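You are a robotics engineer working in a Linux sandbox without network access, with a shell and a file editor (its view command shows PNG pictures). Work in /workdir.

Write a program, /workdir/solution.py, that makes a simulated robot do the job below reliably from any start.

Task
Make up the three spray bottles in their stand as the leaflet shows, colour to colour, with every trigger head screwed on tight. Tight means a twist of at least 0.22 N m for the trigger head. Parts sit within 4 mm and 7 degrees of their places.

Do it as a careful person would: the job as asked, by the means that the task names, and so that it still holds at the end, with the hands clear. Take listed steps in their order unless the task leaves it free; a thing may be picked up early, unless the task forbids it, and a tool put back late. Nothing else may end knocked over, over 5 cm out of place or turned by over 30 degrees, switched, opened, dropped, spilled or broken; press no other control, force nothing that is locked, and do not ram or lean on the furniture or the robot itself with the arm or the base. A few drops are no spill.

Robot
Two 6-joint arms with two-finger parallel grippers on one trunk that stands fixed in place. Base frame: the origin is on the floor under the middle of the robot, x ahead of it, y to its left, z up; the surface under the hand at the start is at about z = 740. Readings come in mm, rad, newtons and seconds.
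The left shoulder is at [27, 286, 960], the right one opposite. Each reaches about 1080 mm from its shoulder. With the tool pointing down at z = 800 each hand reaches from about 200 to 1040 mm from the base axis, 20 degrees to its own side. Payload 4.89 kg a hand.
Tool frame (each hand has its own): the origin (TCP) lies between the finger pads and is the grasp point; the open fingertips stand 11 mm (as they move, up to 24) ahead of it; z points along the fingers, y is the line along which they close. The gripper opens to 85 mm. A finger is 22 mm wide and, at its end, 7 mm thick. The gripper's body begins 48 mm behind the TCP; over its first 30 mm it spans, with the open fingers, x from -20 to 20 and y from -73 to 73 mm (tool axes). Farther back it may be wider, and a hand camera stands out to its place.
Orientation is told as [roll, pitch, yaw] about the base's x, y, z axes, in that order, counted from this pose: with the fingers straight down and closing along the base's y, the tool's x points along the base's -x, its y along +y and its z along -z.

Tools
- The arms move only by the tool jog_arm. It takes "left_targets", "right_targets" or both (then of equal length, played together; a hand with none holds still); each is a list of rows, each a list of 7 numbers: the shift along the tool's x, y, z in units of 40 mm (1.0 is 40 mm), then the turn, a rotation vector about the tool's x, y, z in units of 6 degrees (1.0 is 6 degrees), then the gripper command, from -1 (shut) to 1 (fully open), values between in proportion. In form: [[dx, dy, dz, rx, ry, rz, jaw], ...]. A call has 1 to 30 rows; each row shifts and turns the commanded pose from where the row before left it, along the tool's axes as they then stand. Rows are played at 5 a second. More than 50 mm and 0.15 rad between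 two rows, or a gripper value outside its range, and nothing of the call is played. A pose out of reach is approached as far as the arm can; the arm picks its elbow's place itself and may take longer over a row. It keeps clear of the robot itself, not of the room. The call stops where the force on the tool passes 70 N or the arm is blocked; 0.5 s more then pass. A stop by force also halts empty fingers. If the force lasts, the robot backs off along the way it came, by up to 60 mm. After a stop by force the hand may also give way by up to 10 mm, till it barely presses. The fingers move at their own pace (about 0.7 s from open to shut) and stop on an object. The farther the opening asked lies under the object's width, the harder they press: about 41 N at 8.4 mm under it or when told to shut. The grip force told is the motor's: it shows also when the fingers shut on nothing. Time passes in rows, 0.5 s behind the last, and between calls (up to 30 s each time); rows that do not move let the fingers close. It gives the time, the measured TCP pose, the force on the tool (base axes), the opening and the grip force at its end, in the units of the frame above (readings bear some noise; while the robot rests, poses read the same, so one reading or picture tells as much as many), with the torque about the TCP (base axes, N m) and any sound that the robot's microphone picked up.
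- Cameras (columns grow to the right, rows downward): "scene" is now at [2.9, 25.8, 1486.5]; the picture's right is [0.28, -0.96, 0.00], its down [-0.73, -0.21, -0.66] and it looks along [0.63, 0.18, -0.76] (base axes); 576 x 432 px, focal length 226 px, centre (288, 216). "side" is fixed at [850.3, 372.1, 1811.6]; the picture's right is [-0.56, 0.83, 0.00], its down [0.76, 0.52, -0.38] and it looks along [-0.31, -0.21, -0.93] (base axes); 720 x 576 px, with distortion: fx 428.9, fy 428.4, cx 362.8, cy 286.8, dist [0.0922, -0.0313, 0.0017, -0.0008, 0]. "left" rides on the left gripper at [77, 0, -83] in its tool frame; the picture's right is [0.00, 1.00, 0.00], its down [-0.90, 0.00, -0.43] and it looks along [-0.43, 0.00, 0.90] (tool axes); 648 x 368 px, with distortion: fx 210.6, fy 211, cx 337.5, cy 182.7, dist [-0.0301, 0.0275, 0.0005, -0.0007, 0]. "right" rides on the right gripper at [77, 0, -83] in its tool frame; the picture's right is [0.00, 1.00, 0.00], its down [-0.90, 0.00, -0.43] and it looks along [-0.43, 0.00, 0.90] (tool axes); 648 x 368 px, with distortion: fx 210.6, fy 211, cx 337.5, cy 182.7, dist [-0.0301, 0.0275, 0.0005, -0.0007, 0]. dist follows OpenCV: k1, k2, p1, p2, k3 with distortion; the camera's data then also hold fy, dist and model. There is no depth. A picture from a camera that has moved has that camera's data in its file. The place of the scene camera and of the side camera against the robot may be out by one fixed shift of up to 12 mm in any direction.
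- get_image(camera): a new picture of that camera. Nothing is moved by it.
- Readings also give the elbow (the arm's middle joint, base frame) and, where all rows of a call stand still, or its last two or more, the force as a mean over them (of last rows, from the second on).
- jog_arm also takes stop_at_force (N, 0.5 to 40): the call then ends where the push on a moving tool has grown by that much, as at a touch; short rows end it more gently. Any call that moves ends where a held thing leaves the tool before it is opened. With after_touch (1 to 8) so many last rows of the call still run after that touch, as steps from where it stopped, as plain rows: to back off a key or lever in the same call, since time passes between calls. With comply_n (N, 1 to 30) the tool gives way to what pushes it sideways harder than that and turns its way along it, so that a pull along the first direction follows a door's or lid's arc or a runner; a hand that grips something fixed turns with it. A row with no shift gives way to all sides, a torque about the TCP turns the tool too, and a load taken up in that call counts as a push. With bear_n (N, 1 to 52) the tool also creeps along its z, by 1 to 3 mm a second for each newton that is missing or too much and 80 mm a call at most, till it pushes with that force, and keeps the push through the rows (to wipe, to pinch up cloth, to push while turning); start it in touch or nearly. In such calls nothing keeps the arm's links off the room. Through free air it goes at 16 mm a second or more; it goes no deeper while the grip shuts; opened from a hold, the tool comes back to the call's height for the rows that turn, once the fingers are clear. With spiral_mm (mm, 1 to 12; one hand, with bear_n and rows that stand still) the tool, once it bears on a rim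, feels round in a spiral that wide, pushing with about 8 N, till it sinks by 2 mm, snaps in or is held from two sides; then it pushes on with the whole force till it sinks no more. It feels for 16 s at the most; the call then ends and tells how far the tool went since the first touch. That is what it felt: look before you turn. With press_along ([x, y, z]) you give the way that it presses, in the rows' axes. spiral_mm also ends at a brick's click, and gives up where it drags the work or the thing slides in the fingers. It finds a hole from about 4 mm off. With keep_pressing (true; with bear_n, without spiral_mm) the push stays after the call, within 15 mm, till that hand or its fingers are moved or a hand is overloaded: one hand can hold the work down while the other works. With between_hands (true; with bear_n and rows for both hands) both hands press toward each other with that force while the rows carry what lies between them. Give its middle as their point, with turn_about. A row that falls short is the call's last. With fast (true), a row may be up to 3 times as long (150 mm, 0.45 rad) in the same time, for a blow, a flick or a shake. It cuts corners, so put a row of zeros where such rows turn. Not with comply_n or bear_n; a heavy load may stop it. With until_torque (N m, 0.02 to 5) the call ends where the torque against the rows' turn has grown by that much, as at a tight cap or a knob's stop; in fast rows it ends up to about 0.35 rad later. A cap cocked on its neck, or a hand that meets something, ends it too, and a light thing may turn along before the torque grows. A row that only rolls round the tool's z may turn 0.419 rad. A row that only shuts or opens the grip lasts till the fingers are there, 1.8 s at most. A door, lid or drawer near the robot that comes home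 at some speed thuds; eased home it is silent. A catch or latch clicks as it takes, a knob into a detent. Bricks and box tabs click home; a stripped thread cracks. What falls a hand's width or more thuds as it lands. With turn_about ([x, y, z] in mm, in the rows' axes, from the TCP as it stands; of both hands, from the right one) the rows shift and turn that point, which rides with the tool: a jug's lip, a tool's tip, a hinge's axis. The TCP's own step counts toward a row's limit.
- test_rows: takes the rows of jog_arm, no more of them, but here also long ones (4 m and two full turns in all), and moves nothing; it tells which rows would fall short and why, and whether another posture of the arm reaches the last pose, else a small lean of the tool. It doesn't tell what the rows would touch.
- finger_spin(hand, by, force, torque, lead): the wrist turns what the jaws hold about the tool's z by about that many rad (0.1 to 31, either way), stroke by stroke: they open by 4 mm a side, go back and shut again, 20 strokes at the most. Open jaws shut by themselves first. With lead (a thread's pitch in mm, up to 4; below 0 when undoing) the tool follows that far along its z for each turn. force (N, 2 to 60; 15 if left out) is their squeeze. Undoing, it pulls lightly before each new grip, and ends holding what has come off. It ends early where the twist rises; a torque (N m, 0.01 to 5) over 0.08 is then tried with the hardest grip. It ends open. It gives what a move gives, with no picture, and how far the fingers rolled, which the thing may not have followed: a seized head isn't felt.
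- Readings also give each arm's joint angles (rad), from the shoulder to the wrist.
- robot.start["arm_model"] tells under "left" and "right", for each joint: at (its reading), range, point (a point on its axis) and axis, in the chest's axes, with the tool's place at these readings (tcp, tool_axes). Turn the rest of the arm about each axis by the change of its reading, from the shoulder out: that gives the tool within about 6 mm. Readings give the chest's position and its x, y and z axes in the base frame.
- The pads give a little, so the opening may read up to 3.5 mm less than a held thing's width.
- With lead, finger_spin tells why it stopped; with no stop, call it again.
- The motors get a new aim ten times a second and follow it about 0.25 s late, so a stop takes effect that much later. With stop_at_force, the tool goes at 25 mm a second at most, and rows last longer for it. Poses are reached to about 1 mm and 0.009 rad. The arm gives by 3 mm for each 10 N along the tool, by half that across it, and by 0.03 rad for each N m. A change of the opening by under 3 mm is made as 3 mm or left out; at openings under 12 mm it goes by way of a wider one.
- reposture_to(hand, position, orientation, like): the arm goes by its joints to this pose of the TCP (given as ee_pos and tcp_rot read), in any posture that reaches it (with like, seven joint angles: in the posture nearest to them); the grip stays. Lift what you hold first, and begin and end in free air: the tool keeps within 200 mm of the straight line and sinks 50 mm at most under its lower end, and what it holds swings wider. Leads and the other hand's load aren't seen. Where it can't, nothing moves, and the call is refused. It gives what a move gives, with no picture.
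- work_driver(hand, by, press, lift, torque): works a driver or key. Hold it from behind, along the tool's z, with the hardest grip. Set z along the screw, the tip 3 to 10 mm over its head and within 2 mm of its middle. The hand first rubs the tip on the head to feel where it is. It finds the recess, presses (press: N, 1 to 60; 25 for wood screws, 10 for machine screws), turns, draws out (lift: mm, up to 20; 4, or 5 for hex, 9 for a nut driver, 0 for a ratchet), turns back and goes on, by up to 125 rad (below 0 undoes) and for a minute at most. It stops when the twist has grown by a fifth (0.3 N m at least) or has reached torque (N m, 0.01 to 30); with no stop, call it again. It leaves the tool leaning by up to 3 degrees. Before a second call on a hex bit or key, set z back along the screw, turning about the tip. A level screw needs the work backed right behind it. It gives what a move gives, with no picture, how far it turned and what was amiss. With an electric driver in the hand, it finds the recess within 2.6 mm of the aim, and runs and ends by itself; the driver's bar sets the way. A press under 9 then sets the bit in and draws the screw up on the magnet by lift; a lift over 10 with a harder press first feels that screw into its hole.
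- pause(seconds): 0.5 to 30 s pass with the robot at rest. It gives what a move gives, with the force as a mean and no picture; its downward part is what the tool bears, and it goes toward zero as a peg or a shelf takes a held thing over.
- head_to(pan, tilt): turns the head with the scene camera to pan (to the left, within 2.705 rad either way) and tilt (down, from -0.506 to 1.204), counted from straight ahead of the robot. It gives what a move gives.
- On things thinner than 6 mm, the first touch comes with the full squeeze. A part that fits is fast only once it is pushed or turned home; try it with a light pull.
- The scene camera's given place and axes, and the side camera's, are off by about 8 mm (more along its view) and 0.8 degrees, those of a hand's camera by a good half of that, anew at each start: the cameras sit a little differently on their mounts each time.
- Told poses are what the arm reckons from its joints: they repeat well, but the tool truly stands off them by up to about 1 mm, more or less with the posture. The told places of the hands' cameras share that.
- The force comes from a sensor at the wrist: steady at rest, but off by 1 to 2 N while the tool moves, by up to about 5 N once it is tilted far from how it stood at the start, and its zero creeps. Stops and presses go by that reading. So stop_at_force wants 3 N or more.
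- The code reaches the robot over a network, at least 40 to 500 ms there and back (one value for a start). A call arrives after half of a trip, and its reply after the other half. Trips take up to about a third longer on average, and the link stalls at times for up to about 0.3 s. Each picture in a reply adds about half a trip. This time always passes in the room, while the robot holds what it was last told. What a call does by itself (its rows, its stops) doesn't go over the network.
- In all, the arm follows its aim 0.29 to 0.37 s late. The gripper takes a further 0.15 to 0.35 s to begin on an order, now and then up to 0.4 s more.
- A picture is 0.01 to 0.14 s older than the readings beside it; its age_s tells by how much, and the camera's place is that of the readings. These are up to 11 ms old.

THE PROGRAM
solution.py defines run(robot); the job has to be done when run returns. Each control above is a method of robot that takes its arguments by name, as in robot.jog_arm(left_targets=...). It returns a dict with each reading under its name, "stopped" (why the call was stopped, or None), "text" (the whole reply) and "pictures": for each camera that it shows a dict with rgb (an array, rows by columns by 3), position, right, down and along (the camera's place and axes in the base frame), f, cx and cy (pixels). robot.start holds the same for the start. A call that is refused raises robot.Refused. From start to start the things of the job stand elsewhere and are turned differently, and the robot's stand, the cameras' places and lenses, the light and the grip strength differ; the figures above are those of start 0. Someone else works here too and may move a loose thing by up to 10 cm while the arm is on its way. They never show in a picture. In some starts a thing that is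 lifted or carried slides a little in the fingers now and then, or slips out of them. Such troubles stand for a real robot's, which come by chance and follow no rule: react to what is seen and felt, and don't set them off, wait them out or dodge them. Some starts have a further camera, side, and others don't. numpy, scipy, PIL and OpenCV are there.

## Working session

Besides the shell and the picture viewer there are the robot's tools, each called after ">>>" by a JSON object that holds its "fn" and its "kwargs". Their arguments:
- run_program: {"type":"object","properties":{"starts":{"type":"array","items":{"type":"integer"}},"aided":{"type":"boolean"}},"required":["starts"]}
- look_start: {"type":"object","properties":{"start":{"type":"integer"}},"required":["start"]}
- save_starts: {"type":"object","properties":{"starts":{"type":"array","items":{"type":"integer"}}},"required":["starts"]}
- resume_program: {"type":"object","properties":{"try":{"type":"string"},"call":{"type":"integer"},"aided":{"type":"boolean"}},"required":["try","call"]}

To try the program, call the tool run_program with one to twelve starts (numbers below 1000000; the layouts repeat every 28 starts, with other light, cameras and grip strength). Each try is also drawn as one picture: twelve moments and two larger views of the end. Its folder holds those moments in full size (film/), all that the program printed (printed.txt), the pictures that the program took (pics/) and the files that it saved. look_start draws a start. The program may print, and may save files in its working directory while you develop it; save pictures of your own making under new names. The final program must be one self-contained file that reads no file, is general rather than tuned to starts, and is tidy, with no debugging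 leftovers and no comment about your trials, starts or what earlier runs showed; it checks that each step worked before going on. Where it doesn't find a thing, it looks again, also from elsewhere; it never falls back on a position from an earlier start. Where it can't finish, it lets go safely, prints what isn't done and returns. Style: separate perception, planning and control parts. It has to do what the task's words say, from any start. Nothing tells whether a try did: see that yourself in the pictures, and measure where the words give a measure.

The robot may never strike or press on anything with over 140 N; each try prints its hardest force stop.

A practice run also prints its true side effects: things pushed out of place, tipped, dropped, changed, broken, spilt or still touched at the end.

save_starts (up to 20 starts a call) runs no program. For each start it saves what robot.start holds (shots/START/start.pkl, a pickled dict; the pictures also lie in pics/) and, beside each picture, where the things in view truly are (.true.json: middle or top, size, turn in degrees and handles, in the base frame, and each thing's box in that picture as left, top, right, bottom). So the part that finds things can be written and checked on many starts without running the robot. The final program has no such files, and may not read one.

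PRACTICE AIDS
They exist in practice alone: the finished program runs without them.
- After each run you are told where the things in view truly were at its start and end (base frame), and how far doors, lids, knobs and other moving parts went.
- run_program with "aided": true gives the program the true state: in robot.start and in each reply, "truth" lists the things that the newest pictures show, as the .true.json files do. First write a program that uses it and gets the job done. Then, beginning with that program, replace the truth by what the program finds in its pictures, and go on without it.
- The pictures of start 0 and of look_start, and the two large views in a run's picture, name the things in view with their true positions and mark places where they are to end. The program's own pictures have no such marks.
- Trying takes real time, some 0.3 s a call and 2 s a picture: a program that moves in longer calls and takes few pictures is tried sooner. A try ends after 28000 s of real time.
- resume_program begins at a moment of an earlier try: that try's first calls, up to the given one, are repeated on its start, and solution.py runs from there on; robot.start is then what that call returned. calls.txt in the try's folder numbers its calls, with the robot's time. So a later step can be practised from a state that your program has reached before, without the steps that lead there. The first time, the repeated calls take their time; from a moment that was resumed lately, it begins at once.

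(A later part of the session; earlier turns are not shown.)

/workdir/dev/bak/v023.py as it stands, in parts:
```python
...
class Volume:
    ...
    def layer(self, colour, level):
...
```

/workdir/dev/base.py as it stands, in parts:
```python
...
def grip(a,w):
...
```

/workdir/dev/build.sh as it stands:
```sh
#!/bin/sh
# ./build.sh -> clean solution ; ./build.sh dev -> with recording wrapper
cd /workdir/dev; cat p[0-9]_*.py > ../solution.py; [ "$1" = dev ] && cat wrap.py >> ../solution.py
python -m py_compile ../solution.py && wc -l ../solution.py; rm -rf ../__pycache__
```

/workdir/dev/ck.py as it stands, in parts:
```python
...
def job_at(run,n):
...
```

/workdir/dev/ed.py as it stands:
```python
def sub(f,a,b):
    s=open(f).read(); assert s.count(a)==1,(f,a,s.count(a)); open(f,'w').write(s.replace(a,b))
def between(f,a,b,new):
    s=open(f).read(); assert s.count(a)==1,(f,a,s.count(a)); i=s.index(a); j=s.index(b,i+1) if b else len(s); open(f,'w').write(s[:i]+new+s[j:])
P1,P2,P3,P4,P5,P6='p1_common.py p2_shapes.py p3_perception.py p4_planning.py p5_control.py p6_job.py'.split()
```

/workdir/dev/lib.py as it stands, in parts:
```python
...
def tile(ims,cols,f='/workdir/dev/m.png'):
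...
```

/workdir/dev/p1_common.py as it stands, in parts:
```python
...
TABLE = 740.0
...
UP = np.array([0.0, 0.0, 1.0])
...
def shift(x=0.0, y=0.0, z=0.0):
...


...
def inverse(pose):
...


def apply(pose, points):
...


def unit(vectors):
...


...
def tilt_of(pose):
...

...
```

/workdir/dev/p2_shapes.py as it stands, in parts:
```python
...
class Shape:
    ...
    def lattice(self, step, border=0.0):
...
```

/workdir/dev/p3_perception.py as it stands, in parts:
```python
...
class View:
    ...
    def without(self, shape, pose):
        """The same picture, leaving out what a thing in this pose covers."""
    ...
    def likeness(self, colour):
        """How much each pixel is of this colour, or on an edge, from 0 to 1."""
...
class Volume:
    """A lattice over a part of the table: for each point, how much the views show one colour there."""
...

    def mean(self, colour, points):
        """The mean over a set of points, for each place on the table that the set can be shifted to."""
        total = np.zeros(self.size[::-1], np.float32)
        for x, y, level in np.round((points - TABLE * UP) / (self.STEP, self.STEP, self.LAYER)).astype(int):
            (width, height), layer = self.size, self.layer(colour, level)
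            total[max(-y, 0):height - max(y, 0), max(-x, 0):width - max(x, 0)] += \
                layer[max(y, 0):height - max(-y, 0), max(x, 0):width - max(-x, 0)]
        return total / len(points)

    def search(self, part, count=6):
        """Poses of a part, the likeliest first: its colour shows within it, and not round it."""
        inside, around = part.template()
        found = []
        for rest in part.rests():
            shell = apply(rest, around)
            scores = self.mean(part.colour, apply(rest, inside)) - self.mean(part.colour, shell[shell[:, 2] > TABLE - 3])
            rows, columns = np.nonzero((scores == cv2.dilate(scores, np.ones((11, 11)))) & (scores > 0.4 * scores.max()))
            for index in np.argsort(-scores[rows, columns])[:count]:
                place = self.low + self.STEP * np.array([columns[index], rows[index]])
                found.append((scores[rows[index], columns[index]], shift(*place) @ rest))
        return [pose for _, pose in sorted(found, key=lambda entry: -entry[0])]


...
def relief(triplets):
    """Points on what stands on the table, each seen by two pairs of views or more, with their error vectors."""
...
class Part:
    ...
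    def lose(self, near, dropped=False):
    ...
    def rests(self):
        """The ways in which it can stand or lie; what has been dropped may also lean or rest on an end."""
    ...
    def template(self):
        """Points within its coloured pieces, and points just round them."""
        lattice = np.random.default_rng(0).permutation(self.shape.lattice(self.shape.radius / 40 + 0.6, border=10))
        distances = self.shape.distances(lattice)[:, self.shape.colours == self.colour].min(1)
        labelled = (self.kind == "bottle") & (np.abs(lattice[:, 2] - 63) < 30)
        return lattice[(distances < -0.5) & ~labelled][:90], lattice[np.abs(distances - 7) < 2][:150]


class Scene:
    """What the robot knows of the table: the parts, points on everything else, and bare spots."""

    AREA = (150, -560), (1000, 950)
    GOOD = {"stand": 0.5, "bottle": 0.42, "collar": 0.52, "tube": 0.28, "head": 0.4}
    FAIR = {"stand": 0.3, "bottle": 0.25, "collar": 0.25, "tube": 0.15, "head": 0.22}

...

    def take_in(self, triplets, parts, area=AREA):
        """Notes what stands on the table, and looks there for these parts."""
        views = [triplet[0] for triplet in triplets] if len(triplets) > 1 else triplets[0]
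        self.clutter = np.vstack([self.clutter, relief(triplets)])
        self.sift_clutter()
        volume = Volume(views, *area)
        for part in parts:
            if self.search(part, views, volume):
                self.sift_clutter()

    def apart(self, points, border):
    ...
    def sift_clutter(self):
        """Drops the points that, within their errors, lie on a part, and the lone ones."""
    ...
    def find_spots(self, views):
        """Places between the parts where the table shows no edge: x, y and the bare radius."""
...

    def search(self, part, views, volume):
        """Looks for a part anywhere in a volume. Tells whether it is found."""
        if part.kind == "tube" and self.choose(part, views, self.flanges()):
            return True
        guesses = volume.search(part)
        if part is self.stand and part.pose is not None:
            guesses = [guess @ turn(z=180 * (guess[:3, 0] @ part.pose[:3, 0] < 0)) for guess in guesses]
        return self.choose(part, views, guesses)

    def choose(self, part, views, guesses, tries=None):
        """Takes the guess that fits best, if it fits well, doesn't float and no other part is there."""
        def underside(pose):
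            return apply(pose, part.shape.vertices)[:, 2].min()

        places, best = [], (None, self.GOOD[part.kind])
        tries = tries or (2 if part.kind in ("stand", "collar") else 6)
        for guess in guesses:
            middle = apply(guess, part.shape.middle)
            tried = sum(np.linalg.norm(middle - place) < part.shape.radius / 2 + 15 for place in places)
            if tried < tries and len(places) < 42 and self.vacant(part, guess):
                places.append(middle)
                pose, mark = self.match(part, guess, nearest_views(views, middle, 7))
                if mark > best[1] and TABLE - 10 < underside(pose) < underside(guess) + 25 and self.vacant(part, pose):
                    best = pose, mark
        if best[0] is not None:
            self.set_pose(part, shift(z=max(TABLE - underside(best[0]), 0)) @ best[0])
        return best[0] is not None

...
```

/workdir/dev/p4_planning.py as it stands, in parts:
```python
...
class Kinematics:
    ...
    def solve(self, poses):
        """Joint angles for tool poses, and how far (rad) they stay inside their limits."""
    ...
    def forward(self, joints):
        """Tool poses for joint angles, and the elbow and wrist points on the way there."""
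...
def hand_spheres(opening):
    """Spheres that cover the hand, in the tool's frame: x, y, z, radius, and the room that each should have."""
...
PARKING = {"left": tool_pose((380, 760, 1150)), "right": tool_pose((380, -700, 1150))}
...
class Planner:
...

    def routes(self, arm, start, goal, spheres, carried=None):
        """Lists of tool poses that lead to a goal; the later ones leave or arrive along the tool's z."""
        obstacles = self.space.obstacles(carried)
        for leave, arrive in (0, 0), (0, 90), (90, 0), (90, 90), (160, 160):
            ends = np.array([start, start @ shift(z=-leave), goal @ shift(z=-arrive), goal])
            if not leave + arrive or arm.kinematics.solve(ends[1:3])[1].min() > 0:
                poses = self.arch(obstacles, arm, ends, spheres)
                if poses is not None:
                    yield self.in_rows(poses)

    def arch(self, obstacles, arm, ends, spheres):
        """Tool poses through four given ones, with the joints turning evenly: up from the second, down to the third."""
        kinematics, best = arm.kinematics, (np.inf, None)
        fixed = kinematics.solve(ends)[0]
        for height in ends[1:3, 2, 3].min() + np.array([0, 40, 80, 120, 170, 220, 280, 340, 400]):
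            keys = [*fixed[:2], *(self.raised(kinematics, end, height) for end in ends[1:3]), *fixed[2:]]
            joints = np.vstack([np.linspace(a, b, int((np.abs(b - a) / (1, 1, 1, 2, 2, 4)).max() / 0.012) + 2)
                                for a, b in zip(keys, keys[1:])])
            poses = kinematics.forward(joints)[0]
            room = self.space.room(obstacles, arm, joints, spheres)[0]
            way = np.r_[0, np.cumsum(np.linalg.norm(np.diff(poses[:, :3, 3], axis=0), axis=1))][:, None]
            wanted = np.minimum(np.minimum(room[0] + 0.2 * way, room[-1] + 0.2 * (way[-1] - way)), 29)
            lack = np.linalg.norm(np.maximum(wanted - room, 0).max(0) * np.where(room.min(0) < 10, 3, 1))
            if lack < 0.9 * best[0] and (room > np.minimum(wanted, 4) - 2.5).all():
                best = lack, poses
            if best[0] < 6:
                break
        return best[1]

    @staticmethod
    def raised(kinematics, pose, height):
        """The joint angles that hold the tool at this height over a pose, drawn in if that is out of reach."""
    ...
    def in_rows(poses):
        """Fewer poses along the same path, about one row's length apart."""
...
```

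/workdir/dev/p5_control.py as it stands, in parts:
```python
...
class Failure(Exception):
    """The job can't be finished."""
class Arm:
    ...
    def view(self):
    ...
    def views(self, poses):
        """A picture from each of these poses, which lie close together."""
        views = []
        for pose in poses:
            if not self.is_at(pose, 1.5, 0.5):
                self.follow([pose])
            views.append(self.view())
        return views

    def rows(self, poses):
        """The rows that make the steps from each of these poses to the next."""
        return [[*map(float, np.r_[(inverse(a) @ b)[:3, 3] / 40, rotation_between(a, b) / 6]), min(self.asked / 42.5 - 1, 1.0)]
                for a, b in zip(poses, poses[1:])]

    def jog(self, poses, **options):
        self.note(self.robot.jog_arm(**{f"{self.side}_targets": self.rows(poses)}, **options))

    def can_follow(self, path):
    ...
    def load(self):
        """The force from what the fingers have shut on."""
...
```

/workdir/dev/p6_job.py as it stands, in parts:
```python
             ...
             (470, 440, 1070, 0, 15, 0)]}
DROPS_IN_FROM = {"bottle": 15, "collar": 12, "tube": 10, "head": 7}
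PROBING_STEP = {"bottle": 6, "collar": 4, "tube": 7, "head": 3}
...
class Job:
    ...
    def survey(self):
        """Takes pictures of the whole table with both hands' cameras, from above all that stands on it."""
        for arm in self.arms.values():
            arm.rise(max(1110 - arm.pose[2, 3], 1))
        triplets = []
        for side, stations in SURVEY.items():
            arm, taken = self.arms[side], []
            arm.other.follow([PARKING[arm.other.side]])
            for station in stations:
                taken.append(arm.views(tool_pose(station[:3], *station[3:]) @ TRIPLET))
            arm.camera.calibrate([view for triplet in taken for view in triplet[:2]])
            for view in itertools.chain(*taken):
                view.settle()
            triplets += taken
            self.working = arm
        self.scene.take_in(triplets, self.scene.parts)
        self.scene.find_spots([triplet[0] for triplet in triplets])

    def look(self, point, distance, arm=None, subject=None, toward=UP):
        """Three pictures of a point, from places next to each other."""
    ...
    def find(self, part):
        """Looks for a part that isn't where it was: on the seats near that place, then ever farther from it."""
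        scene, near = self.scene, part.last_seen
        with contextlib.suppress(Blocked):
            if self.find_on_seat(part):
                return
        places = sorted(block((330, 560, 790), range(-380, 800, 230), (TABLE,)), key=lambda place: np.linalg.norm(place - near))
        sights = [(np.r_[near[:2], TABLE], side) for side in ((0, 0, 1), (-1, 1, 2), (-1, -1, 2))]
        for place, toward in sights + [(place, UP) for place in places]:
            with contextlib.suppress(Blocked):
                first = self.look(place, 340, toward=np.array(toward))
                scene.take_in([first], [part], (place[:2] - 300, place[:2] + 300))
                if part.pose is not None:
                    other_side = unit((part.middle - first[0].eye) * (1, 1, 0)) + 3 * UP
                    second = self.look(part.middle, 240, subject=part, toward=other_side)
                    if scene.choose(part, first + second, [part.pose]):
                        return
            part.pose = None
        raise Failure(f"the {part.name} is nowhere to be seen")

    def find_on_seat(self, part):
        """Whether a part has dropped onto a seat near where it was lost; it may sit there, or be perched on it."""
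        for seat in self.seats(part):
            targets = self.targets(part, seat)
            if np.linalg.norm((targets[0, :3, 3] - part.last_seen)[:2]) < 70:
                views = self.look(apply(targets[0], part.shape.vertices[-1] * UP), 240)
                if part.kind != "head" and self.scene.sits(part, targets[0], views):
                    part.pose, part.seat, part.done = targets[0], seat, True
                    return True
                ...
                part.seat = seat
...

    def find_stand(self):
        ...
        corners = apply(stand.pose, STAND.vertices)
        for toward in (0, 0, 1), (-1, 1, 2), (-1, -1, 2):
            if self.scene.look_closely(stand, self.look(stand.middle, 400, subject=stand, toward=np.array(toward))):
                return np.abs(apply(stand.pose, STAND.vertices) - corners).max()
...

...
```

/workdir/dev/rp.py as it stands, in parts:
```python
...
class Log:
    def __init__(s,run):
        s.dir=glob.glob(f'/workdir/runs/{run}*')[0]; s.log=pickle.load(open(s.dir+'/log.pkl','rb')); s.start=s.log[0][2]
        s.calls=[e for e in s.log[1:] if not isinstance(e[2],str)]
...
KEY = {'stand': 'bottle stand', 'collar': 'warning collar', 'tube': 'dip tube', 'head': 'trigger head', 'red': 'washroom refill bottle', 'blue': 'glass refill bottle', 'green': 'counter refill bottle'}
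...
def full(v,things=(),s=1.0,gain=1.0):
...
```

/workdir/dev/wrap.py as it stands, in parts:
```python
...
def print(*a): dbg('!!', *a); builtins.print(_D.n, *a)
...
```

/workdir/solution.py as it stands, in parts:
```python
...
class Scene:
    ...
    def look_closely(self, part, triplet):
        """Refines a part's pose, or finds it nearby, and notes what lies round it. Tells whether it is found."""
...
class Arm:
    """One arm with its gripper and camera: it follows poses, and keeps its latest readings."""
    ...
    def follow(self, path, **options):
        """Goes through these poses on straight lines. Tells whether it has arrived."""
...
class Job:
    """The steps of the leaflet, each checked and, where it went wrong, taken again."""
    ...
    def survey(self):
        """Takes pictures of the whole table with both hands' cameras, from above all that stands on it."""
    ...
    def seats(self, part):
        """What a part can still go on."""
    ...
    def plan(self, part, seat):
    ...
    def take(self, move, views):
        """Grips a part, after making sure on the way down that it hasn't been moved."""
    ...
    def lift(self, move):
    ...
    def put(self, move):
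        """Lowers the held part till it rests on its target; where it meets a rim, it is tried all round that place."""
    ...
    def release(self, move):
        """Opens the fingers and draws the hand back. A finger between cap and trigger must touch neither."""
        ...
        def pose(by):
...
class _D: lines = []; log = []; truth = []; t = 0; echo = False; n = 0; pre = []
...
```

```bash
cd /workdir/dev; python - <<'E'
from ed import *
sub(P3,'''    def take_in(self, triplets, parts, area=AREA):
        """Notes what stands on the table, and looks there for these parts."""
        views = [triplet[0] for triplet in triplets] if len(triplets) > 1 else triplets[0]
        self.clutter = np.vstack([self.clutter, relief(triplets)])
        self.sift_clutter()
        volume = Volume(views, *area)
        for part in parts:
            if self.search(part, views, volume):
                self.sift_clutter()
''','''    def take_in(self, triplets):
        """Notes what stands on the table."""
        self.clutter = np.vstack([self.clutter, relief(triplets)])
        self.sift_clutter()

    def find_parts(self, views):
        volume = Volume(views, *self.AREA)
        for part in self.parts:
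            if self.search(part, views, volume):
                self.sift_clutter()

    def seek(self, part, views, place, reach):
        """Looks hard for a lost part round a place, leaving out the parts that look like it. Tells whether it is found."""
        for other in self.parts:
            if other is not part and other.pose is not None and other.colour == part.colour:
                views = [view.without(other.shape, other.pose) for view in views]
        return self.search(part, views, Volume(views, place[:2] - reach, place[:2] + reach), tries=30)
''')
sub(P3,"def search(self, part, views, volume):","def search(self, part, views, volume, tries=None):")
sub(P3,"        return self.choose(part, views, guesses)\n","        return self.choose(part, views, guesses, tries)\n")
sub(P3,"len(places) < 42 and","len(places) < max(42, 6 * tries) and")
sub(P6,'''        self.scene.take_in(triplets, self.scene.parts)
        self.scene.find_spots([triplet[0] for triplet in triplets])
''','''        views = [triplet[0] for triplet in triplets]
        self.scene.take_in(triplets)
        self.scene.find_parts(views)
        self.scene.find_spots(views)
''')
between(P6,"        for place, toward in sights + [(place, UP) for place in places]:","    def find_on_seat",'''        views = []
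        for place, toward in sights + [(place, UP) for place in places]:
            with contextlib.suppress(Blocked):
                triplet = self.look(place, 340, toward=np.array(toward))
                scene.take_in([triplet])
                views = triplet + views[::3][:2]
                if scene.seek(part, views, place, 300):
                    other_side = unit((part.middle - triplet[0].eye) * (1, 1, 0)) + 3 * UP
                    both = triplet + self.look(part.middle, 240, subject=part, toward=other_side)
                    if scene.seek(part, both, part.middle, 90):
                        return scene.sift_clutter()
            part.pose = None
        raise Failure(f"the {part.name} is nowhere to be seen")

''')
sub(P6,'"collar": 12, "tube": 10','"collar": 24, "tube": 10')
E
grep -l FIND ../runs/02[4-9]*/dbg.txt ../runs/03[02]*/dbg.txt | while read f; do echo $f $(grep -m2 FIND $f | cut -c1-60); done
```

```text
../runs/024_start50/dbg.txt 533 946 FIND tube [582. 105. 940.]
../runs/024_start54/dbg.txt 273 491 FIND collar [505. 203. 952.] 360 660 FIND collar [476. 242. 762.]
../runs/029_start31/dbg.txt 106 110 FIND stand [520. 150. 740.]
../runs/029_start34/dbg.txt 704 1165 FIND blue head [ 685. -257. 946.]
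../runs/029_start35/dbg.txt 106 113 FIND stand [520. 150. 740.] 387 575 FIND collar [520. 150. 740.]
../runs/030_start33/dbg.txt 730 1199 FIND blue head [508. 221. 940.]
../runs/030_start34/dbg.txt 286 439 FIND collar [625. 283. 886.]
../runs/030_start41/dbg.txt 107 100 FIND stand [520. 150. 740.]
../runs/032_start46/dbg.txt 282 525 FIND collar [332. 528. 883.]
../runs/032_start49/dbg.txt 245 365 FIND collar [591. 139. 942.] 796 1350 FIND green head [522. -69. 922.]
../runs/032_start52/dbg.txt 245 336 FIND collar [520. 150. 740.]
```

```bash
cd /workdir/dev; cat > t8.py <<'E'
from ck import *
for run,n,kind,col,near,dropped in [('032_start49',796,'head','green',(522,-69),1),('029_start34',704,'head','blue',(685,-257),1),('032_start46',282,'collar',0,(332,528),1),('032_start49',245,'collar',0,(591,139),1),('030_start34',286,'collar',0,(625,283),1),('024_start50',533,'tube',0,(582,105),1),('032_start52',245,'collar',0,(520,150),0)]:
    d=glob.glob(f'/workdir/runs/{run}*')[0]; ck=max(k for k in (int(f.split('_')[-1][:-4]) for f in glob.glob(d+'/ck_*.pkl')) if k<=n)
    j,L=job_at(run,ck); sc=j.scene; place=np.r_[near,TABLE]
    nxt=min([k for k in (int(f.split('_')[-1][:-4]) for f in glob.glob(d+'/ck_*.pkl')) if k>n]+[n+60])
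    if kind=='head': part=sc.heads[col]
    else:
        c=[p for p in sc.parts if p.kind==kind and not p.done]
        later=pickle.load(open(f'{d}/ck_{nxt}.pkl','rb'))[0] if os.path.exists(f'{d}/ck_{nxt}.pkl') else None
        part=next((p for p in c if p.pose is None),None) or (max(c,key=lambda p:np.abs(later[sc.parts.index(p)]['pose']-p.pose).max()) if later else min(c,key=lambda p:p.troubles))
    part.lose(place,bool(dropped)); V=L.views(n+1,nxt); views=[]
    print(run,kind)
    for k in range(0,min(len(V)-2,12),3):
        t=time.time(); views=V[k:k+3]+views[::3][:2]; r=sc.seek(part,views,place,300)
        T=[x for v in V for x in v.truth if x['name']==KEY[kind]]
        x=min(T,key=lambda x:np.linalg.norm(part.middle-x['centre'])) if r else None
        print('  ',k,r,'%.0fs'%(time.time()-t),r and (pz(part.shape,part.pose),(part.middle-x['centre']).round(),x['tilt'])); part.pose=None
E
OMP_NUM_THREADS=1 python t8.py
```

```text
032_start49 head
   0 False 3s False
   3 False 4s False
   6 True 4s ('[807.5  39.4 770.6] yaw 138.3 tilt 83.3', array([254., 111., -10.]), 178)
   9 True 4s ('[554.1 -72.8 781.5] yaw -54.1 tilt 180.0', array([ 0., -1.,  1.]), 178)
029_start34 head
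   0 False 3s False
   3 False 4s False
   6 True 5s ('[ 713.7 -205.8  773.4] yaw -79.2 tilt 180.0', array([-0.,  0.,  0.]), 178)
   9 False 5s False
032_start46 collar
   0 True 1s ('[609.3 808.4 769.9] yaw 159.7 tilt 117.2', array([341., 232.,  24.]), 180)
   3 True 1s ('[268.2 575.6 750.1] yaw 85.1 tilt 167.7', array([ 0., -0.,  4.]), 180)
   6 True 2s ('[267.8 575.9 747.3] yaw 88.3 tilt 180.0', array([-0., -0.,  1.]), 180)
   9 True 2s ('[268.  575.4 745.9] yaw 95.3 tilt 180.0', array([ 0., -1., -0.]), 180)
032_start49 collar
   0 True 1s ('[653.4 183.  748.2] yaw -111.1 tilt 180.0', array([0., 0., 2.]), 180)
   3 True 1s ('[653.5 182.9 745.8] yaw -130.2 tilt 180.0', array([ 0., -0., -0.]), 180)
030_start34 collar
   0 True 1s ('[620.2 340.4 747. ] yaw -115.5 tilt 0.0', array([-1.,  1., -6.]), 0)
   3 True 1s ('[620.6 339.7 751. ] yaw -0.2 tilt 0.0', array([-0.,  1., -2.]), 0)
024_start50 tube
   0 True 7s ('[ 845.3 -115.4  849.7] yaw -174.6 tilt 21.9', array([ 125., -195.,  102.]), 87)
   3 True 7s ('[ 856.8 -124.3  835.1] yaw 174.4 tilt 18.0', array([ 137., -204.,   87.]), 87)
   6 True 8s ('[ 461.3 -137.1  820.2] yaw 144.1 tilt 43.9', array([-127., -128.,  -34.]), 0)
032_start52 collar
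   0 True 1s ('[361.6 151.3 745.8] yaw 9.5 tilt 0.0', array([-2.,  0.,  1.]), 0)
   3 True 1s ('[362.8 151.3 745.8] yaw 2.4 tilt 0.0', array([-1.,  0.,  1.]), 0)
```

```bash
cd /workdir/dev; python - <<'E'
from ed import *
sub(P3,", place[:2] + reach), tries=30)",", place[:2] + reach))")
sub(P3,"def search(self, part, views, volume, tries=None):","def search(self, part, views, volume):")
sub(P3,"        return self.choose(part, views, guesses, tries)\n","        return self.choose(part, views, guesses)\n")
sub(P3,'''tries = tries or (2 if part.kind in ("stand", "collar") else 6)''','''tries = tries or {"stand": 2, "collar": 2, "head": 30 if part.dropped else 6}.get(part.kind, 6)''')
sub(P3,'"""Looks hard for a lost part','"""Looks for a lost part')
sub(P3,'''        for rest in part.rests():
            shell = apply(rest, around)
            scores = self.mean(part.colour, apply(rest, inside)) - self''','''        for rest in part.rests():
            shell = apply(rest, around)
            scores = self.mean(part.colour, part.uncovered(apply(rest, inside), rest)) - self''')
sub(P3,'''        return lattice[(distances < -0.5) & ~labelled][:90], lattice[np.abs(distances - 7) < 2][:150]
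''','''        return lattice[(distances < -0.5) & ~labelled][:90], lattice[np.abs(distances - 7) < 2][:150]

    def uncovered(self, points, pose):
        """Those of these points that no white piece of a head in this pose hides from above."""
        for height in (15, 30, 45) * (self.kind == "head"):
            distances = self.shape.distances(apply(inverse(pose), points + height * UP))
            points = points[distances[:, self.shape.colours == "white"].min(1) > 0]
        return points
''')
sub(P6,"scene.seek(part, views, place, 300)","scene.seek(part, views, place, part.shape.radius + 150)")
sub(P6,"scene.seek(part, both, part.middle, 90)","scene.seek(part, both, part.middle, part.shape.radius + 40)")
E
sed -i 's/views,place,300/views,place,part.shape.radius+150/' t8.py; OMP_NUM_THREADS=1 python t8.py; awk '$1>=533 && $1<=580' ../runs/024_start50/dbg.txt | cut -c1-150 | head
```

```text
032_start49 head
   0 False 2s False
   3 False 2s False
   6 True 3s ('[554.3 -72.7 781. ] yaw -36.9 tilt 180.0', array([ 0., -1.,  0.]), 178)
   9 True 2s ('[554.1 -72.8 781.5] yaw -42.9 tilt 180.0', array([ 0., -1.,  1.]), 178)
029_start34 head
   0 True 3s ('[ 713.6 -205.8  773.4] yaw -119.6 tilt 180.0', array([-0.,  0.,  0.]), 178)
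   3 False 4s False
   6 True 5s ('[ 713.7 -205.8  773.4] yaw -79.0 tilt 180.0', array([-0.,  0.,  0.]), 178)
   9 True 5s ('[ 713.6 -205.9  773.4] yaw -111.9 tilt 180.0', array([-0.,  0.,  0.]), 178)
032_start46 collar
   0 True 0s ('[268.1 575.6 749.5] yaw 49.1 tilt 169.2', array([ 0., -0.,  4.]), 180)
   3 True 0s ('[268.2 575.6 749.9] yaw 77.4 tilt 168.5', array([ 0., -0.,  4.]), 180)
   6 True 0s ('[267.8 575.9 747.1] yaw 73.3 tilt 180.0', array([-0., -0.,  1.]), 180)
   9 True 0s ('[268.  575.4 746. ] yaw 106.2 tilt 180.0', array([ 0., -1., -0.]), 180)
032_start49 collar
   0 True 0s ('[653.7 183.2 748.6] yaw -117.4 tilt 171.9', array([1., 0., 3.]), 180)
   3 True 0s ('[653.5 182.9 745.8] yaw -141.9 tilt 180.0', array([ 0., -0., -0.]), 180)
030_start34 collar
   0 True 0s ('[620.2 340.4 747. ] yaw 3.5 tilt 0.0', array([-1.,  1., -6.]), 0)
   3 True 0s ('[620.6 339.7 751. ] yaw 0.9 tilt 0.0', array([-0.,  1., -2.]), 0)
024_start50 tube
   0 True 4s ('[ 659.9 -130.2  748.8] yaw -88.5 tilt 86.0', array([  72., -121., -105.]), 0)
   3 True 4s ('[ 541.3 -131.7  754.2] yaw -82.6 tilt 84.8', array([ -47., -123., -100.]), 0)
   6 True 4s ('[ 599.  -130.2  752.3] yaw -84.0 tilt 89.4', array([  11., -121., -102.]), 0)
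032_start52 collar
   0 True 0s ('[361.6 151.3 745.8] yaw 4.1 tilt 0.0', array([-2.,  0.,  1.]), 0)
   3 True 0s ('[362.7 151.3 745.8] yaw -0.1 tilt 0.0', array([-1.,  0.,  1.]), 0)
533 946  sits False 0.14 [582.4 105.1 852.9] y34 t0 err [ -5.6 114.1  -1.1] (y-54 t0)
533 946 !! tube: it isn't plainly on its seat; trying again
533 946 FIND tube [582. 105. 940.]
540 952  sits False 0.14 [582.4 105.1 852.9] y94 t0 err [ -5.6 114.1  -1.1] (y-54 t0)
547 960 take_in missing [] 35819
558 981 CK tube
565 988 close tube True 0.61 [720.2  80.2 749.1] y124 t87 err [0.2 0.2 1.1] (y-40 t87)
565 988 !! tube: no room to take it; trying again
565 988 CK tube
573 996 close tube True 0.55 [720.2  80.2 749.4] y124 t86 err [0.2 0.2 1.4] (y-40 t87)
```

```bash
cd /workdir/dev; python - <<'E'
from ed import *
between(P3,"    def mean(self, colour, points):","    def search(self, part, count=6):",'''    def contrast(self, colour, inside, around):
        """The mean over one set of points less that over another, for each place that they can be shifted to."""
        cells = np.round((np.vstack([inside, around]) - TABLE * UP) / (self.STEP, self.STEP, self.LAYER)).astype(int)
        shares = [1 / len(inside)] * len(inside) + [-1 / len(around)] * len(around)
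        (left, top), (right, bottom) = -cells[:, :2].min(0), self.size - cells[:, :2].max(0)
        total = np.zeros(self.size[::-1], np.float32)
        for (x, y, level), share in zip(cells, shares):
            total[top:bottom, left:right] += share * self.layer(colour, level)[top + y:bottom + y, left + x:right + x]
        return total

''')
sub(P3,"self.mean(part.colour, part.uncovered(apply(rest, inside), rest)) - self.mean(part.colour, shell[shell[:, 2] > TABLE - 3])","self.contrast(part.colour, part.uncovered(apply(rest, inside), rest), shell[shell[:, 2] > TABLE - 3])")
E
OMP_NUM_THREADS=1 python t8.py; cat ev.py | head -40; cat pl.py
```

```text
032_start49 head
   0 False 2s False
   3 False 2s False
   6 True 3s ('[554.3 -72.7 781. ] yaw -36.9 tilt 180.0', array([ 0., -1.,  0.]), 178)
   9 True 2s ('[554.1 -72.8 781.5] yaw -42.9 tilt 180.0', array([ 0., -1.,  1.]), 178)
029_start34 head
   0 True 3s ('[ 713.6 -205.8  773.4] yaw -119.6 tilt 180.0', array([-0.,  0.,  0.]), 178)
   3 False 3s False
   6 True 4s ('[ 713.7 -205.8  773.4] yaw -79.0 tilt 180.0', array([-0.,  0.,  0.]), 178)
   9 True 4s ('[ 713.6 -205.9  773.4] yaw -111.9 tilt 180.0', array([-0.,  0.,  0.]), 178)
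032_start46 collar
   0 True 0s ('[268.1 575.6 749.5] yaw 49.1 tilt 169.2', array([ 0., -0.,  4.]), 180)
   3 True 0s ('[268.2 575.6 749.9] yaw 77.4 tilt 168.5', array([ 0., -0.,  4.]), 180)
   6 True 0s ('[267.8 575.9 747.1] yaw 73.3 tilt 180.0', array([-0., -0.,  1.]), 180)
   9 True 0s ('[268.  575.4 746. ] yaw 106.2 tilt 180.0', array([ 0., -1., -0.]), 180)
032_start49 collar
   0 True 0s ('[653.7 183.2 748.6] yaw -117.4 tilt 171.9', array([1., 0., 3.]), 180)
   3 True 0s ('[653.5 182.9 745.8] yaw -141.9 tilt 180.0', array([ 0., -0., -0.]), 180)
030_start34 collar
   0 True 0s ('[620.2 340.4 747. ] yaw 3.5 tilt 0.0', array([-1.,  1., -6.]), 0)
   3 True 0s ('[620.6 339.7 751. ] yaw 0.9 tilt 0.0', array([-0.,  1., -2.]), 0)
024_start50 tube
   0 True 3s ('[625.5  32.3 753.6] yaw 2.0 tilt 90.4', array([-95., -48.,   6.]), 87)
   3 True 3s ('[719.4  80.1 750.2] yaw 141.8 tilt 87.8', array([-1.,  0.,  2.]), 87)
   6 True 3s ('[625.   55.7 752.2] yaw -178.6 tilt 88.6', array([-95., -24.,   4.]), 87)
032_start52 collar
   0 False 0s False
   3 False 0s False
from lib import *
KEY={'stand':'bottle stand','collar':'collar','tube':'dip','head':'trigger head','red':'washroom','blue':'glass ref','green':'counter'}
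for r in RUNS[int(sys.argv[1])::2]:
    A=load(r); V=A[::3]; T=truth(A); t=time.time(); S=Scene(); S.take_in([A[k:k+3] for k in range(0,51,3)],S.parts); S.find_spots(V); o=[]; pickle.dump(([p.pose for p in S.parts],S.clutter,S.spots),open(f'../runs/{r}/scene.pkl','wb'))
    for p in S.parts:
        if p.pose is None: o.append('NO '+p.name); continue
        q=S.match(p,p.pose,nearest_views(V,p.middle,7))[1]
        u=min([t for t in T if KEY.get(p.kind,KEY.get(p.colour)) in t['name']],key=lambda t:np.linalg.norm(p.middle-t['centre'])); e=p.middle-u['centre']; x=''
        if p.kind=='stand':
            P,order,sure=read_marks(p.pose,V); x=' M%.1f %s y%.1f'%(sure,''.join(c[0] for c in order),wrap(yaw_of(P)-u['yaw']))
        o.append('%s%.0f:%.0f%s'%(p.kind[0],q*100,np.linalg.norm(e),x)+(' t%.0f'%(tilt_of(p.pose)-u['tilt']) if abs(tilt_of(p.pose)-u['tilt'])>3 else ''))
    print(r[4:],round(time.time()-t),len(S.spots),' | '.join(o))
from lib import *
class A:
    def __init__(s,side,st):
        s.side=side; s.gripping=False; s.kinematics=Kinematics(st['arm_model'][side],np.array(st['chest position'])); s.pose=tool_pose((380,760 if side=='left' else -700,1150))
def setup(r):
    st=pickle.load(open(f'../shots/{r[9:]}/start.pkl','rb')); S=Scene(); P,S.clutter,S.spots=pickle.load(open(f'../runs/{r}/scene.pkl','rb'))
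    for p,q in zip(S.parts,P): p.pose=q
    S.sift_clutter()
    a,b=[A(s,st) for s in ('left','right')]; a.other,b.other=b,a
    return S,Planner(S,[a,b])
def md(m):
    if m is None: return 'NONE'
    k=GRIPS[m.part.kind].index(m.grip)
    return '%s g%d L%d c%.1f%s%s'%(m.arm.side[0],k,180-tilt_of(m.grasp),m.cost,' ->%s'%m.target[:2,3].round().astype(int) if not m.seat else '',' SLIDE' if len(m.lift)>1 else '')
if __name__=='__main__':
  for r in RUNS[int(sys.argv[1])::2]:
    S,P=setup(r); print('==',r); t0=time.time()
    def do(part,seat,targets):
        o=[]; t=time.time()
        for k in range(4):
            m=P.next_move(part,part.pose,seat,np.array(targets)); o.append(md(m))
            if m is None: break
            a=m.arm; vp=P.viewpoint((part.pose@m.grasp)[:3,3],200,[a],hand_spheres(85),part,UP)
            if vp is None: o.append('NOVIEW')
            else:
                r1=P.route(a,a.pose,vp[1][0],hand_spheres(85)); r2=P.route(a,vp[1][2],part.pose@m.grasp@shift(z=-80),hand_spheres(m.grip.opening))
                hv=shift(z=m.hover)@m.target@m.grasp; pk=P.peek(m,hv)
                r3=P.route(a,shift(*m.lift[-1])@part.pose@m.grasp,pk,m.spheres,part)
                o.append('/'.join('NOROUTE' if x is None else str(len(x)) for x in (r1,r2,r3))); a.pose=m.target@m.grasp@shift(z=-80)
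            part.pose=m.target
            if m.seat: break
        part.pose=targets[0]; part.seat=seat; print(' ',part.name,' '.join(o),'%.0fs'%(time.time()-t),end=';')
    B=list(S.bottles.values())
    for b,x in zip(B,POCKETS): do(b,S.stand,[S.stand.pose@shift(x,0,13)@turn(z=a) for a in (0,180)])
    for b,c in zip(B,S.collars): do(c,b,[b.pose@shift(z=146)@turn(z=a) for a in range(0,360,30)])
    for b,c in zip(B[::-1],sorted(S.tubes,key=lambda t:t.pose[0,3])[::-1]): do(c,b,[b.pose@shift(z=13.3)@turn(z=a) for a in range(0,360,30)])
    for b,c in zip(B,S.heads.values()): do(c,b,[b.pose@shift(z=159.7)@turn(z=-30-a) for a in range(0,360,15)]); c.pose=shift(*c.pose[:3,3])@turn(z=yaw_of(b.pose)); print("on",md(P.next_move(c,c.pose,b,c.pose[None])),end="")
    print()
```

```bash
cd /workdir/dev; cat > q1.py <<'E'
from ck import *
j,L=job_at('032_start49',771); sc=j.scene; part=sc.heads['green']; part.lose((522,-69,922),True)
V=L.views(800,804); place=np.array([522,-69,TABLE]); reach=230
vol=Volume(V,place[:2]-reach,place[:2]+reach); inside,around=part.template()
out=[]
for rest in part.rests():
    shell=apply(rest,around); u=part.uncovered(apply(rest,inside),rest); s=vol.contrast('green',u,shell[shell[:,2]>TABLE-3]); r,c=np.unravel_index(s.argmax(),s.shape)
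    out.append((round(float(s.max()),2),tuple(vol.low+3*np.array([c,r])),round(tilt_of(rest)),len(u),round(float(s[74:79,84:90].max()),2)))
for o in sorted(out)[::-1][:5]: print(o)
print(sorted(out,key=lambda o:-o[4])[:5])
G=vol.search(part); print([k for k,g in enumerate(G) if np.linalg.norm(apply(g,part.shape.middle)[:2]-(554,-72))<30][:10])
print(sorted({tuple((apply(g,part.shape.middle)[:2]/40).round()*40) for g in G[:180]}))
tile([full(V[0]),(V[0].likeness('green')*255).astype(np.uint8)],2)
E
python q1.py
```

```text
(0.59, (np.float64(472.0), np.float64(46.0)), 81, 90, 0.07)
(0.56, (np.float64(478.0), np.float64(40.0)), 81, 90, 0.15)
(0.56, (np.float64(469.0), np.float64(52.0)), 81, 90, 0.07)
(0.55, (np.float64(484.0), np.float64(37.0)), 81, 90, 0.16)
(0.54, (np.float64(490.0), np.float64(34.0)), 81, 90, 0.2)
[(0.42, (np.float64(490.0), np.float64(40.0)), 72, 78, 0.27), (0.46, (np.float64(490.0), np.float64(40.0)), 72, 78, 0.27), (0.3, (np.float64(478.0), np.float64(61.0)), 180, 43, 0.25), (0.45, (np.float64(484.0), np.float64(40.0)), 72, 78, 0.25), (0.44, (np.float64(502.0), np.float64(34.0)), 81, 90, 0.25)]
[26, 37, 47, 55, 61, 64, 86, 121, 150, 231]
[(np.float64(440.0), np.float64(80.0)), (np.float64(440.0), np.float64(120.0)), (np.float64(440.0), np.float64(160.0)), (np.float64(480.0), np.float64(40.0)), (np.float64(480.0), np.float64(80.0)), (np.float64(480.0), np.float64(120.0)), (np.float64(480.0), np.float64(160.0)), (np.float64(520.0), np.float64(40.0)), (np.float64(520.0), np.float64(80.0)), (np.float64(520.0), np.float64(120.0)), (np.float64(560.0), np.float64(-120.0)), (np.float64(560.0), np.float64(-80.0)), (np.float64(600.0), np.float64(-120.0))]
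```

View /workdir/dev/m.png

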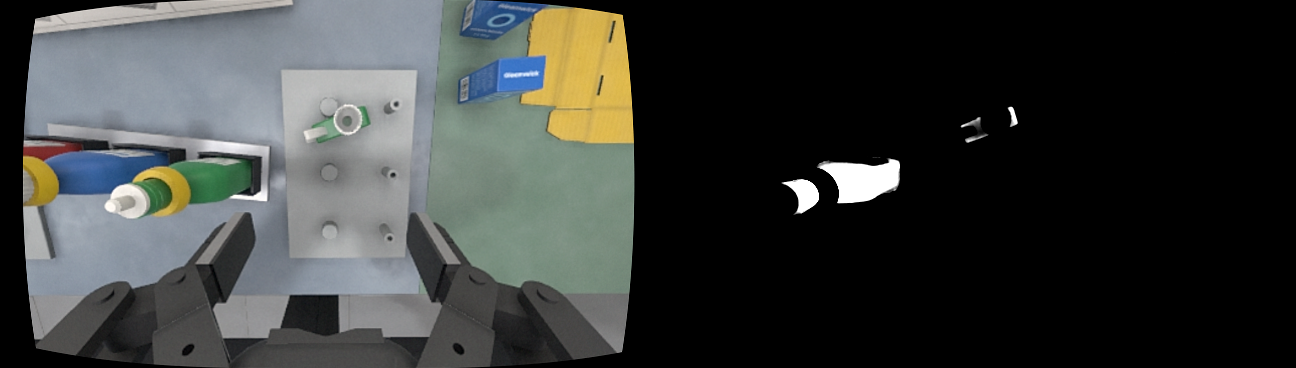

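```bash
cd /workdir/dev; python - <<'E'
from ed import *
sub(P3,"other.pose is not None and other.colour == part.colour:\n                views","other.pose is not None and part.colour in (other.colour, \"white\"):\n                views")
sub(P6,"for side in ((0, 0, 1), (-1, 1, 2), (-1, -1, 2))]","for side in SIGHTS]")
sub(P6,"for toward in (0, 0, 1), (-1, 1, 2), (-1, -1, 2):","for toward in SIGHTS[:3]:")
sub(P6,"toward=np.array(toward))):","toward=toward)):")
sub(P6,"340, toward=np.array(toward))","340, toward=toward)")
sub(P6,"part.shape.radius + 150","part.shape.radius + 180")
sub(P6,"DROPS_IN_FROM = {","SIGHTS = np.array([(0, 0, 1), (-1, 1, 2), (-1, -1, 2), (1, 1, 2), (1, -1, 2)])\nDROPS_IN_FROM = {")
sub(P3,"        places, best = [], (None, self.GOOD[part.kind])\n","        places, best = [], (None, 0)\n")
sub(P3,"                if mark > best[1] and TABLE - 10","                least = self.GOOD[part.kind] + 0.12 * (part.kind == \"tube\" and tilt_of(pose) > 60)\n                if mark > max(best[1], least) and TABLE - 10")
between(P4,"    def routes(self, arm, start, goal, spheres, carried=None):","    def arch(self",'''    def routes(self, arm, start, goal, spheres, carried=None):
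        """Lists of tool poses that lead to a goal: straight there, or along the tool's z at first or at last, or round about."""
        obstacles = self.space.obstacles(carried)

        def waypoints():
            for leave, arrive in (0, 0), (0, 90), (90, 0), (90, 90), (160, 160):
                between = np.array([start @ shift(z=-leave), goal @ shift(z=-arrive)])
                if not leave + arrive or arm.kinematics.solve(between)[1].min() > 0:
                    yield between
            yield from zip(self.escapes(obstacles, arm, start, spheres), self.escapes(obstacles, arm, goal, spheres))

        for between in waypoints():
            poses = self.arch(obstacles, arm, np.array([start, *between, goal]), spheres)
            if poses is not None:
                yield self.in_rows(poses)

    def escapes(self, obstacles, arm, pose, spheres):
        """A few high, upright and roomy poses to which the joints can turn evenly from this one."""
        start, limits = arm.kinematics.solve(pose)[0], arm.kinematics.limits
        ends = start + np.random.default_rng(0).normal(0, (0.25, 0.25, 0.35, 0.7, 0.6, 0.3), (800, 6))
        ends = ends[((ends > limits[:, 0]) & (ends < limits[:, 1])).all(1)]
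        room = self.space.room(obstacles, arm, start[None], spheres)[0]
        least = np.minimum(room, 4) - 1
        for share in np.linspace(0.15, 1, 18) ** 2:
            if len(ends):
                room = self.space.room(obstacles, arm, start + share * (ends - start), spheres)[0]
                ends, room = ends[(room > least).all(1)], room[(room > least).all(1)]
        poses = arm.kinematics.forward(ends)[0]
        return poses[np.argsort(300 * poses[:, 2, 2] - np.minimum(poses[:, 2, 3], 1200) - 10 * room[:len(ends)].min(1))[:4]]

''')
E
cat > q1.py <<'E'
from ck import *
j,L=job_at('032_start33',706)
a=j.working; t=time.time()
for path in j.planner.routes(a,a.pose,PARKING['right'],hand_spheres(41)):
    print(time.time()-t,len(path),[tuple(p[:3,3].round().astype(int))+(int(tilt_of(p)),) for p in path[::4]])
E
python q1.py | sed 's/np.int64//g'; sed -i 's/radius+150/radius+180/' t8.py; OMP_NUM_THREADS=1 python t8.py | tail -7
```

```text
2.1933224201202393 41 [((422), (215), (983), 118), ((460), (153), (1051), 138), ((514), (45), (1098), 150), ((599), (-85), (1122), 154), ((647), (-233), (1149), 158), ((652), (-388), (1177), 162), ((612), (-538), (1206), 166), ((529), (-668), (1237), 170), ((408), (-764), (1271), 175), ((323), (-787), (1268), 178), ((380), (-700), (1150), 180)]
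2.2937958240509033 39 [((434), (222), (991), 115), ((544), (204), (1104), 118), ((629), (154), (1228), 116), ((694), (33), (1281), 122), ((722), (-121), (1298), 131), ((698), (-277), (1310), 141), ((620), (-414), (1319), 152), ((491), (-503), (1324), 165), ((365), (-530), (1312), 177), ((387), (-648), (1209), 179)]
2.4163780212402344 46 [((419), (224), (1002), 115), ((467), (215), (1152), 115), ((573), (121), (1184), 119), ((662), (-9), (1195), 125), ((716), (-156), (1206), 131), ((729), (-313), (1216), 137), ((698), (-467), (1226), 144), ((622), (-605), (1236), 152), ((506), (-710), (1248), 160), ((360), (-765), (1263), 171), ((236), (-752), (1271), 177), ((354), (-718), (1174), 179)]
2.4340739250183105 37 [((434), (215), (991), 118), ((526), (158), (1100), 130), ((617), (29), (1117), 135), ((672), (-119), (1133), 140), ((685), (-276), (1149), 146), ((651), (-430), (1164), 153), ((570), (-565), (1179), 160), ((445), (-660), (1193), 168), ((317), (-692), (1201), 176), ((380), (-700), (1150), 180)]
024_start50 tube
   0 False 3s False
   3 True 3s ('[719.4  80.1 750.2] yaw 141.8 tilt 87.8', array([-1.,  0.,  2.]), 87)
   6 True 4s ('[719.6  79.8 749.1] yaw 132.0 tilt 86.9', array([-0., -0.,  1.]), 87)
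032_start52 collar
   0 True 0s ('[361.6 151.3 745.8] yaw 4.1 tilt 0.0', array([-2.,  0.,  1.]), 0)
   3 True 0s ('[362.7 151.4 745.8] yaw 1.8 tilt 0.0', array([-1.,  0.,  1.]), 0)
```

```bash
cd /workdir/dev; ./build.sh dev; echo "032_start51 345" >> resume.txt; cat >> ../solution.py <<'E'
def _exp(s):
    part=next(p for p in s.scene.collars if not p.done); seat=s.seats(part)[0]
    for squeeze,dz in ((33,0),(38,0),(40,0),(33,-1.8),(38,-1.8)):
        move=s.plan(part,seat); views=s.look(part.middle,200,move.arm,part); s.scene.look_closely(part,views); move=s.plan(part,seat)
        move.grip=copy.copy(move.grip); move.grip.squeeze=squeeze; move.grasp=shift(z=dz)@move.grasp
        Arm.holds=lambda a,g:True
        s.take(move,views); arm=move.arm; z0=arm.pose[2,3]; o=[(float(arm.opening),)]; s.lift(move)
        for k in range(4):
            arm.view(); t=min((t for t in _D.truth if t['name']=='warning collar'),key=lambda t:np.linalg.norm(arm.pose[:3,3]-t['centre']))
            o.append((float(arm.opening),round(float(arm.pose[2,3]-t['centre'][2]),1)))
            for _ in range(3): arm.follow([shift(z=120)@arm.pose,shift(0,-80,120)@arm.pose,arm.pose])
        builtins.print(squeeze,dz,'z0 %.1f'%z0,o)
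        move.target,move.seat=move.origin,None; s.put(move); s.release(move)
Job.do=lambda s:(s.survey(),_exp(s))
E
```

```text
2105 ../solution.py
```

>>> {"fn": "resume_program", "kwargs": {"try": "032_start51", "call": 345, "aided": true}}

```text
start 51: the program ran to its end; ended at 570 s after 9 calls; force stops 0; side effects: none; picture: runs/033_start51/film.png
truly, at the start (base frame, mm): bottle stand middle [643.0, 198.0, 763.0], turned -92.0 degrees; washroom refill bottle middle [584.0, 556.0, 834.0], turned -92.0 degrees; warning collar middle [484.0, 425.0, 753.0], turned -22.0 degrees; dip tube middle [529.0, -193.0, 835.0], turned -88.0 degrees; glass refill bottle middle [870.0, 545.0, 772.0], turned 84.0 degrees; warning collar middle [487.0, 250.0, 745.0], turned 111.0 degrees; dip tube middle [624.0, -189.0, 835.0], turned -88.0 degrees; counter refill bottle middle [494.0, 343.0, 826.0], turned -80.0 degrees; warning collar middle [703.0, 423.0, 753.0], turned -76.0 degrees; dip tube middle [719.0, -185.0, 835.0], turned -88.0 degrees; trigger head middle [738.0, -125.0, 764.0], turned -22.0 degrees; trigger head middle [500.0, 111.0, 757.0], turned 121.0 degrees; trigger head middle [620.0, -83.0, 782.0], turned -178.0 degrees; cistern block box middle [710.0, -285.0, 781.0], turned -86.0 degrees; trigger board middle [622.0, -129.0, 764.0], turned -88.0 degrees; yellow display tray left front ear middle [661.0, -439.0, 741.0], turned to 0.0 degrees (shut 90.0, open 0.0)
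truly, at the end (base frame, mm): bottle stand middle [643.0, 198.0, 763.0], turned -92.0 degrees; washroom refill bottle middle [647.0, 312.0, 839.0], turned -92.0 degrees; warning collar middle [484.0, 425.0, 753.0], turned -22.0 degrees; dip tube middle [529.0, -193.0, 835.0], turned -88.0 degrees; glass refill bottle middle [643.0, 199.0, 839.0], turned 89.0 degrees; warning collar middle [637.0, 83.0, 899.0], turned 94.0 degrees; dip tube middle [624.0, -189.0, 835.0], turned -88.0 degrees; counter refill bottle middle [638.0, 84.0, 839.0], turned -91.0 degrees; warning collar middle [642.0, 199.0, 899.0], turned -105.0 degrees; dip tube middle [719.0, -185.0, 835.0], turned -88.0 degrees; trigger head middle [738.0, -125.0, 764.0], turned -22.0 degrees; trigger head middle [500.0, 111.0, 757.0], turned 121.0 degrees; trigger head middle [620.0, -83.0, 782.0], turned -178.0 degrees; bottle board middle [582.0, 511.0, 748.0], turned -92.0 degrees; small toilet cleaner bottle middle [766.0, 751.0, 829.0], turned 78.0 degrees; bleach ticket middle [636.0, 822.0, 771.0], turned -90.0 degrees
truly, parts that move: yellow display tray left front ear turns from 90 (shut) to 0 (open) degrees: 0 at the start, 0 to 0 on the way, 0 at the end; yellow display tray left inner wall turns from 90 (shut) to 0 (open) degrees: 0 at the start, 0 to 0 on the way, 0 at the end
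354 Traceback (most recent call last):
  File "solution.py", line 2100, in run
    try: _run(Rec(robot))
  File "solution.py", line 1998, in run
    job.do()
  File "solution.py", line 2119, in <lambda>
    Job.do=lambda s:(s.survey(),_exp(s))
  File "solution.py", line 2112, in _exp
    s.take(move,views); arm=move.arm; z0=arm.pose[2,3]; o=[(float(arm.opening),)]; s.lift(move)
  File "solution.py", line 2042, in g
    if before: before(*a, **k)
  File "solution.py", line 2060, in <lambda>
    _hook(Job, 'take', None, lambda s, m, v: dbg('PICK', m.part.name, m.arm.side, 'g%d L%.0f cost %.1f' % (GRIPS[m.part.kind].inde
ValueError: <<run_path>.Grip object at 0x7f983a08e0f0> is not in list


calls 354 robot s 569 real s 15
```

```bash
cd /workdir; sed -i 's/move.grip=copy.copy(move.grip); //' solution.py; tail -14 solution.py > dev/exp_collar.txt
```

```text
(no output)
```

>>> {"fn": "resume_program", "kwargs": {"try": "032_start51", "call": 345, "aided": true}}

```text
start 51: the program ran to its end; ended at 936 s after 219 calls; force stops 0; side effects: none; picture: runs/034_start51/film.png
truly, at the start (base frame, mm): bottle stand middle [643.0, 198.0, 763.0], turned -92.0 degrees; washroom refill bottle middle [584.0, 556.0, 834.0], turned -92.0 degrees; warning collar middle [484.0, 425.0, 753.0], turned -22.0 degrees; dip tube middle [529.0, -193.0, 835.0], turned -88.0 degrees; glass refill bottle middle [870.0, 545.0, 772.0], turned 84.0 degrees; warning collar middle [487.0, 250.0, 745.0], turned 111.0 degrees; dip tube middle [624.0, -189.0, 835.0], turned -88.0 degrees; counter refill bottle middle [494.0, 343.0, 826.0], turned -80.0 degrees; warning collar middle [703.0, 423.0, 753.0], turned -76.0 degrees; dip tube middle [719.0, -185.0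, 835.0], turned -88.0 degrees; trigger head middle [738.0, -125.0, 764.0], turned -22.0 degrees; trigger head middle [500.0, 111.0, 757.0], turned 121.0 degrees; trigger head middle [620.0, -83.0, 782.0], turned -178.0 degrees; cistern block box middle [710.0, -285.0, 781.0], turned -86.0 degrees; trigger board middle [622.0, -129.0, 764.0], turned -88.0 degrees; yellow display tray left front ear middle [661.0, -439.0, 741.0], turned to 0.0 degrees (shut 90.0, open 0.0)
truly, at the end (base frame, mm): bottle stand middle [643.0, 198.0, 763.0], turned -92.0 degrees; washroom refill bottle middle [647.0, 312.0, 839.0], turned -92.0 degrees; warning collar middle [485.0, 391.0, 745.0], turned -28.0 degrees; dip tube middle [529.0, -193.0, 835.0], turned -88.0 degrees; glass refill bottle middle [643.0, 199.0, 839.0], turned 89.0 degrees; warning collar middle [637.0, 83.0, 899.0], turned 94.0 degrees; dip tube middle [624.0, -189.0, 835.0], turned -88.0 degrees; counter refill bottle middle [638.0, 84.0, 839.0], turned -91.0 degrees; warning collar middle [642.0, 199.0, 899.0], turned -105.0 degrees; dip tube middle [719.0, -185.0, 835.0], turned -88.0 degrees; trigger head middle [738.0, -125.0, 764.0], turned -22.0 degrees; trigger head middle [500.0, 111.0, 757.0], turned 121.0 degrees; trigger head middle [620.0, -83.0, 782.0], turned -178.0 degrees
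truly, parts that move: yellow display tray left front ear turns from 90 (shut) to 0 (open) degrees: 0 at the start, 0 to 0 on the way, 0 at the end
33 0 z0 774.8 [(41.9,), (41.9, 21.5), (41.6, 22.3), (40.8, 22.9), (40.8, 22.8)]
38 0 z0 770.8 [(43.5,), (43.5, 16.9), (43.5, 17.0), (42.9, 18.3), (42.9, 18.2)]
40 0 z0 772.8 [(42.9,), (42.9, 18.7), (40.3, 64.2), (40.3, 64.9), (40.3, 65.3)]
33 -1.8 z0 764.7 [(42.9,), (42.9, 19.1), (42.9, 19.0), (42.9, 19.2), (41.6, 20.8)]
38 -1.8 z0 763.0 [(42.9,), (42.9, 17.7), (42.9, 17.2), (42.9, 18.0), (42.9, 17.6)]
564 Not done: red head, blue head, green head, collar, tube, tube, tube
calls 564 robot s 936 real s 464
```

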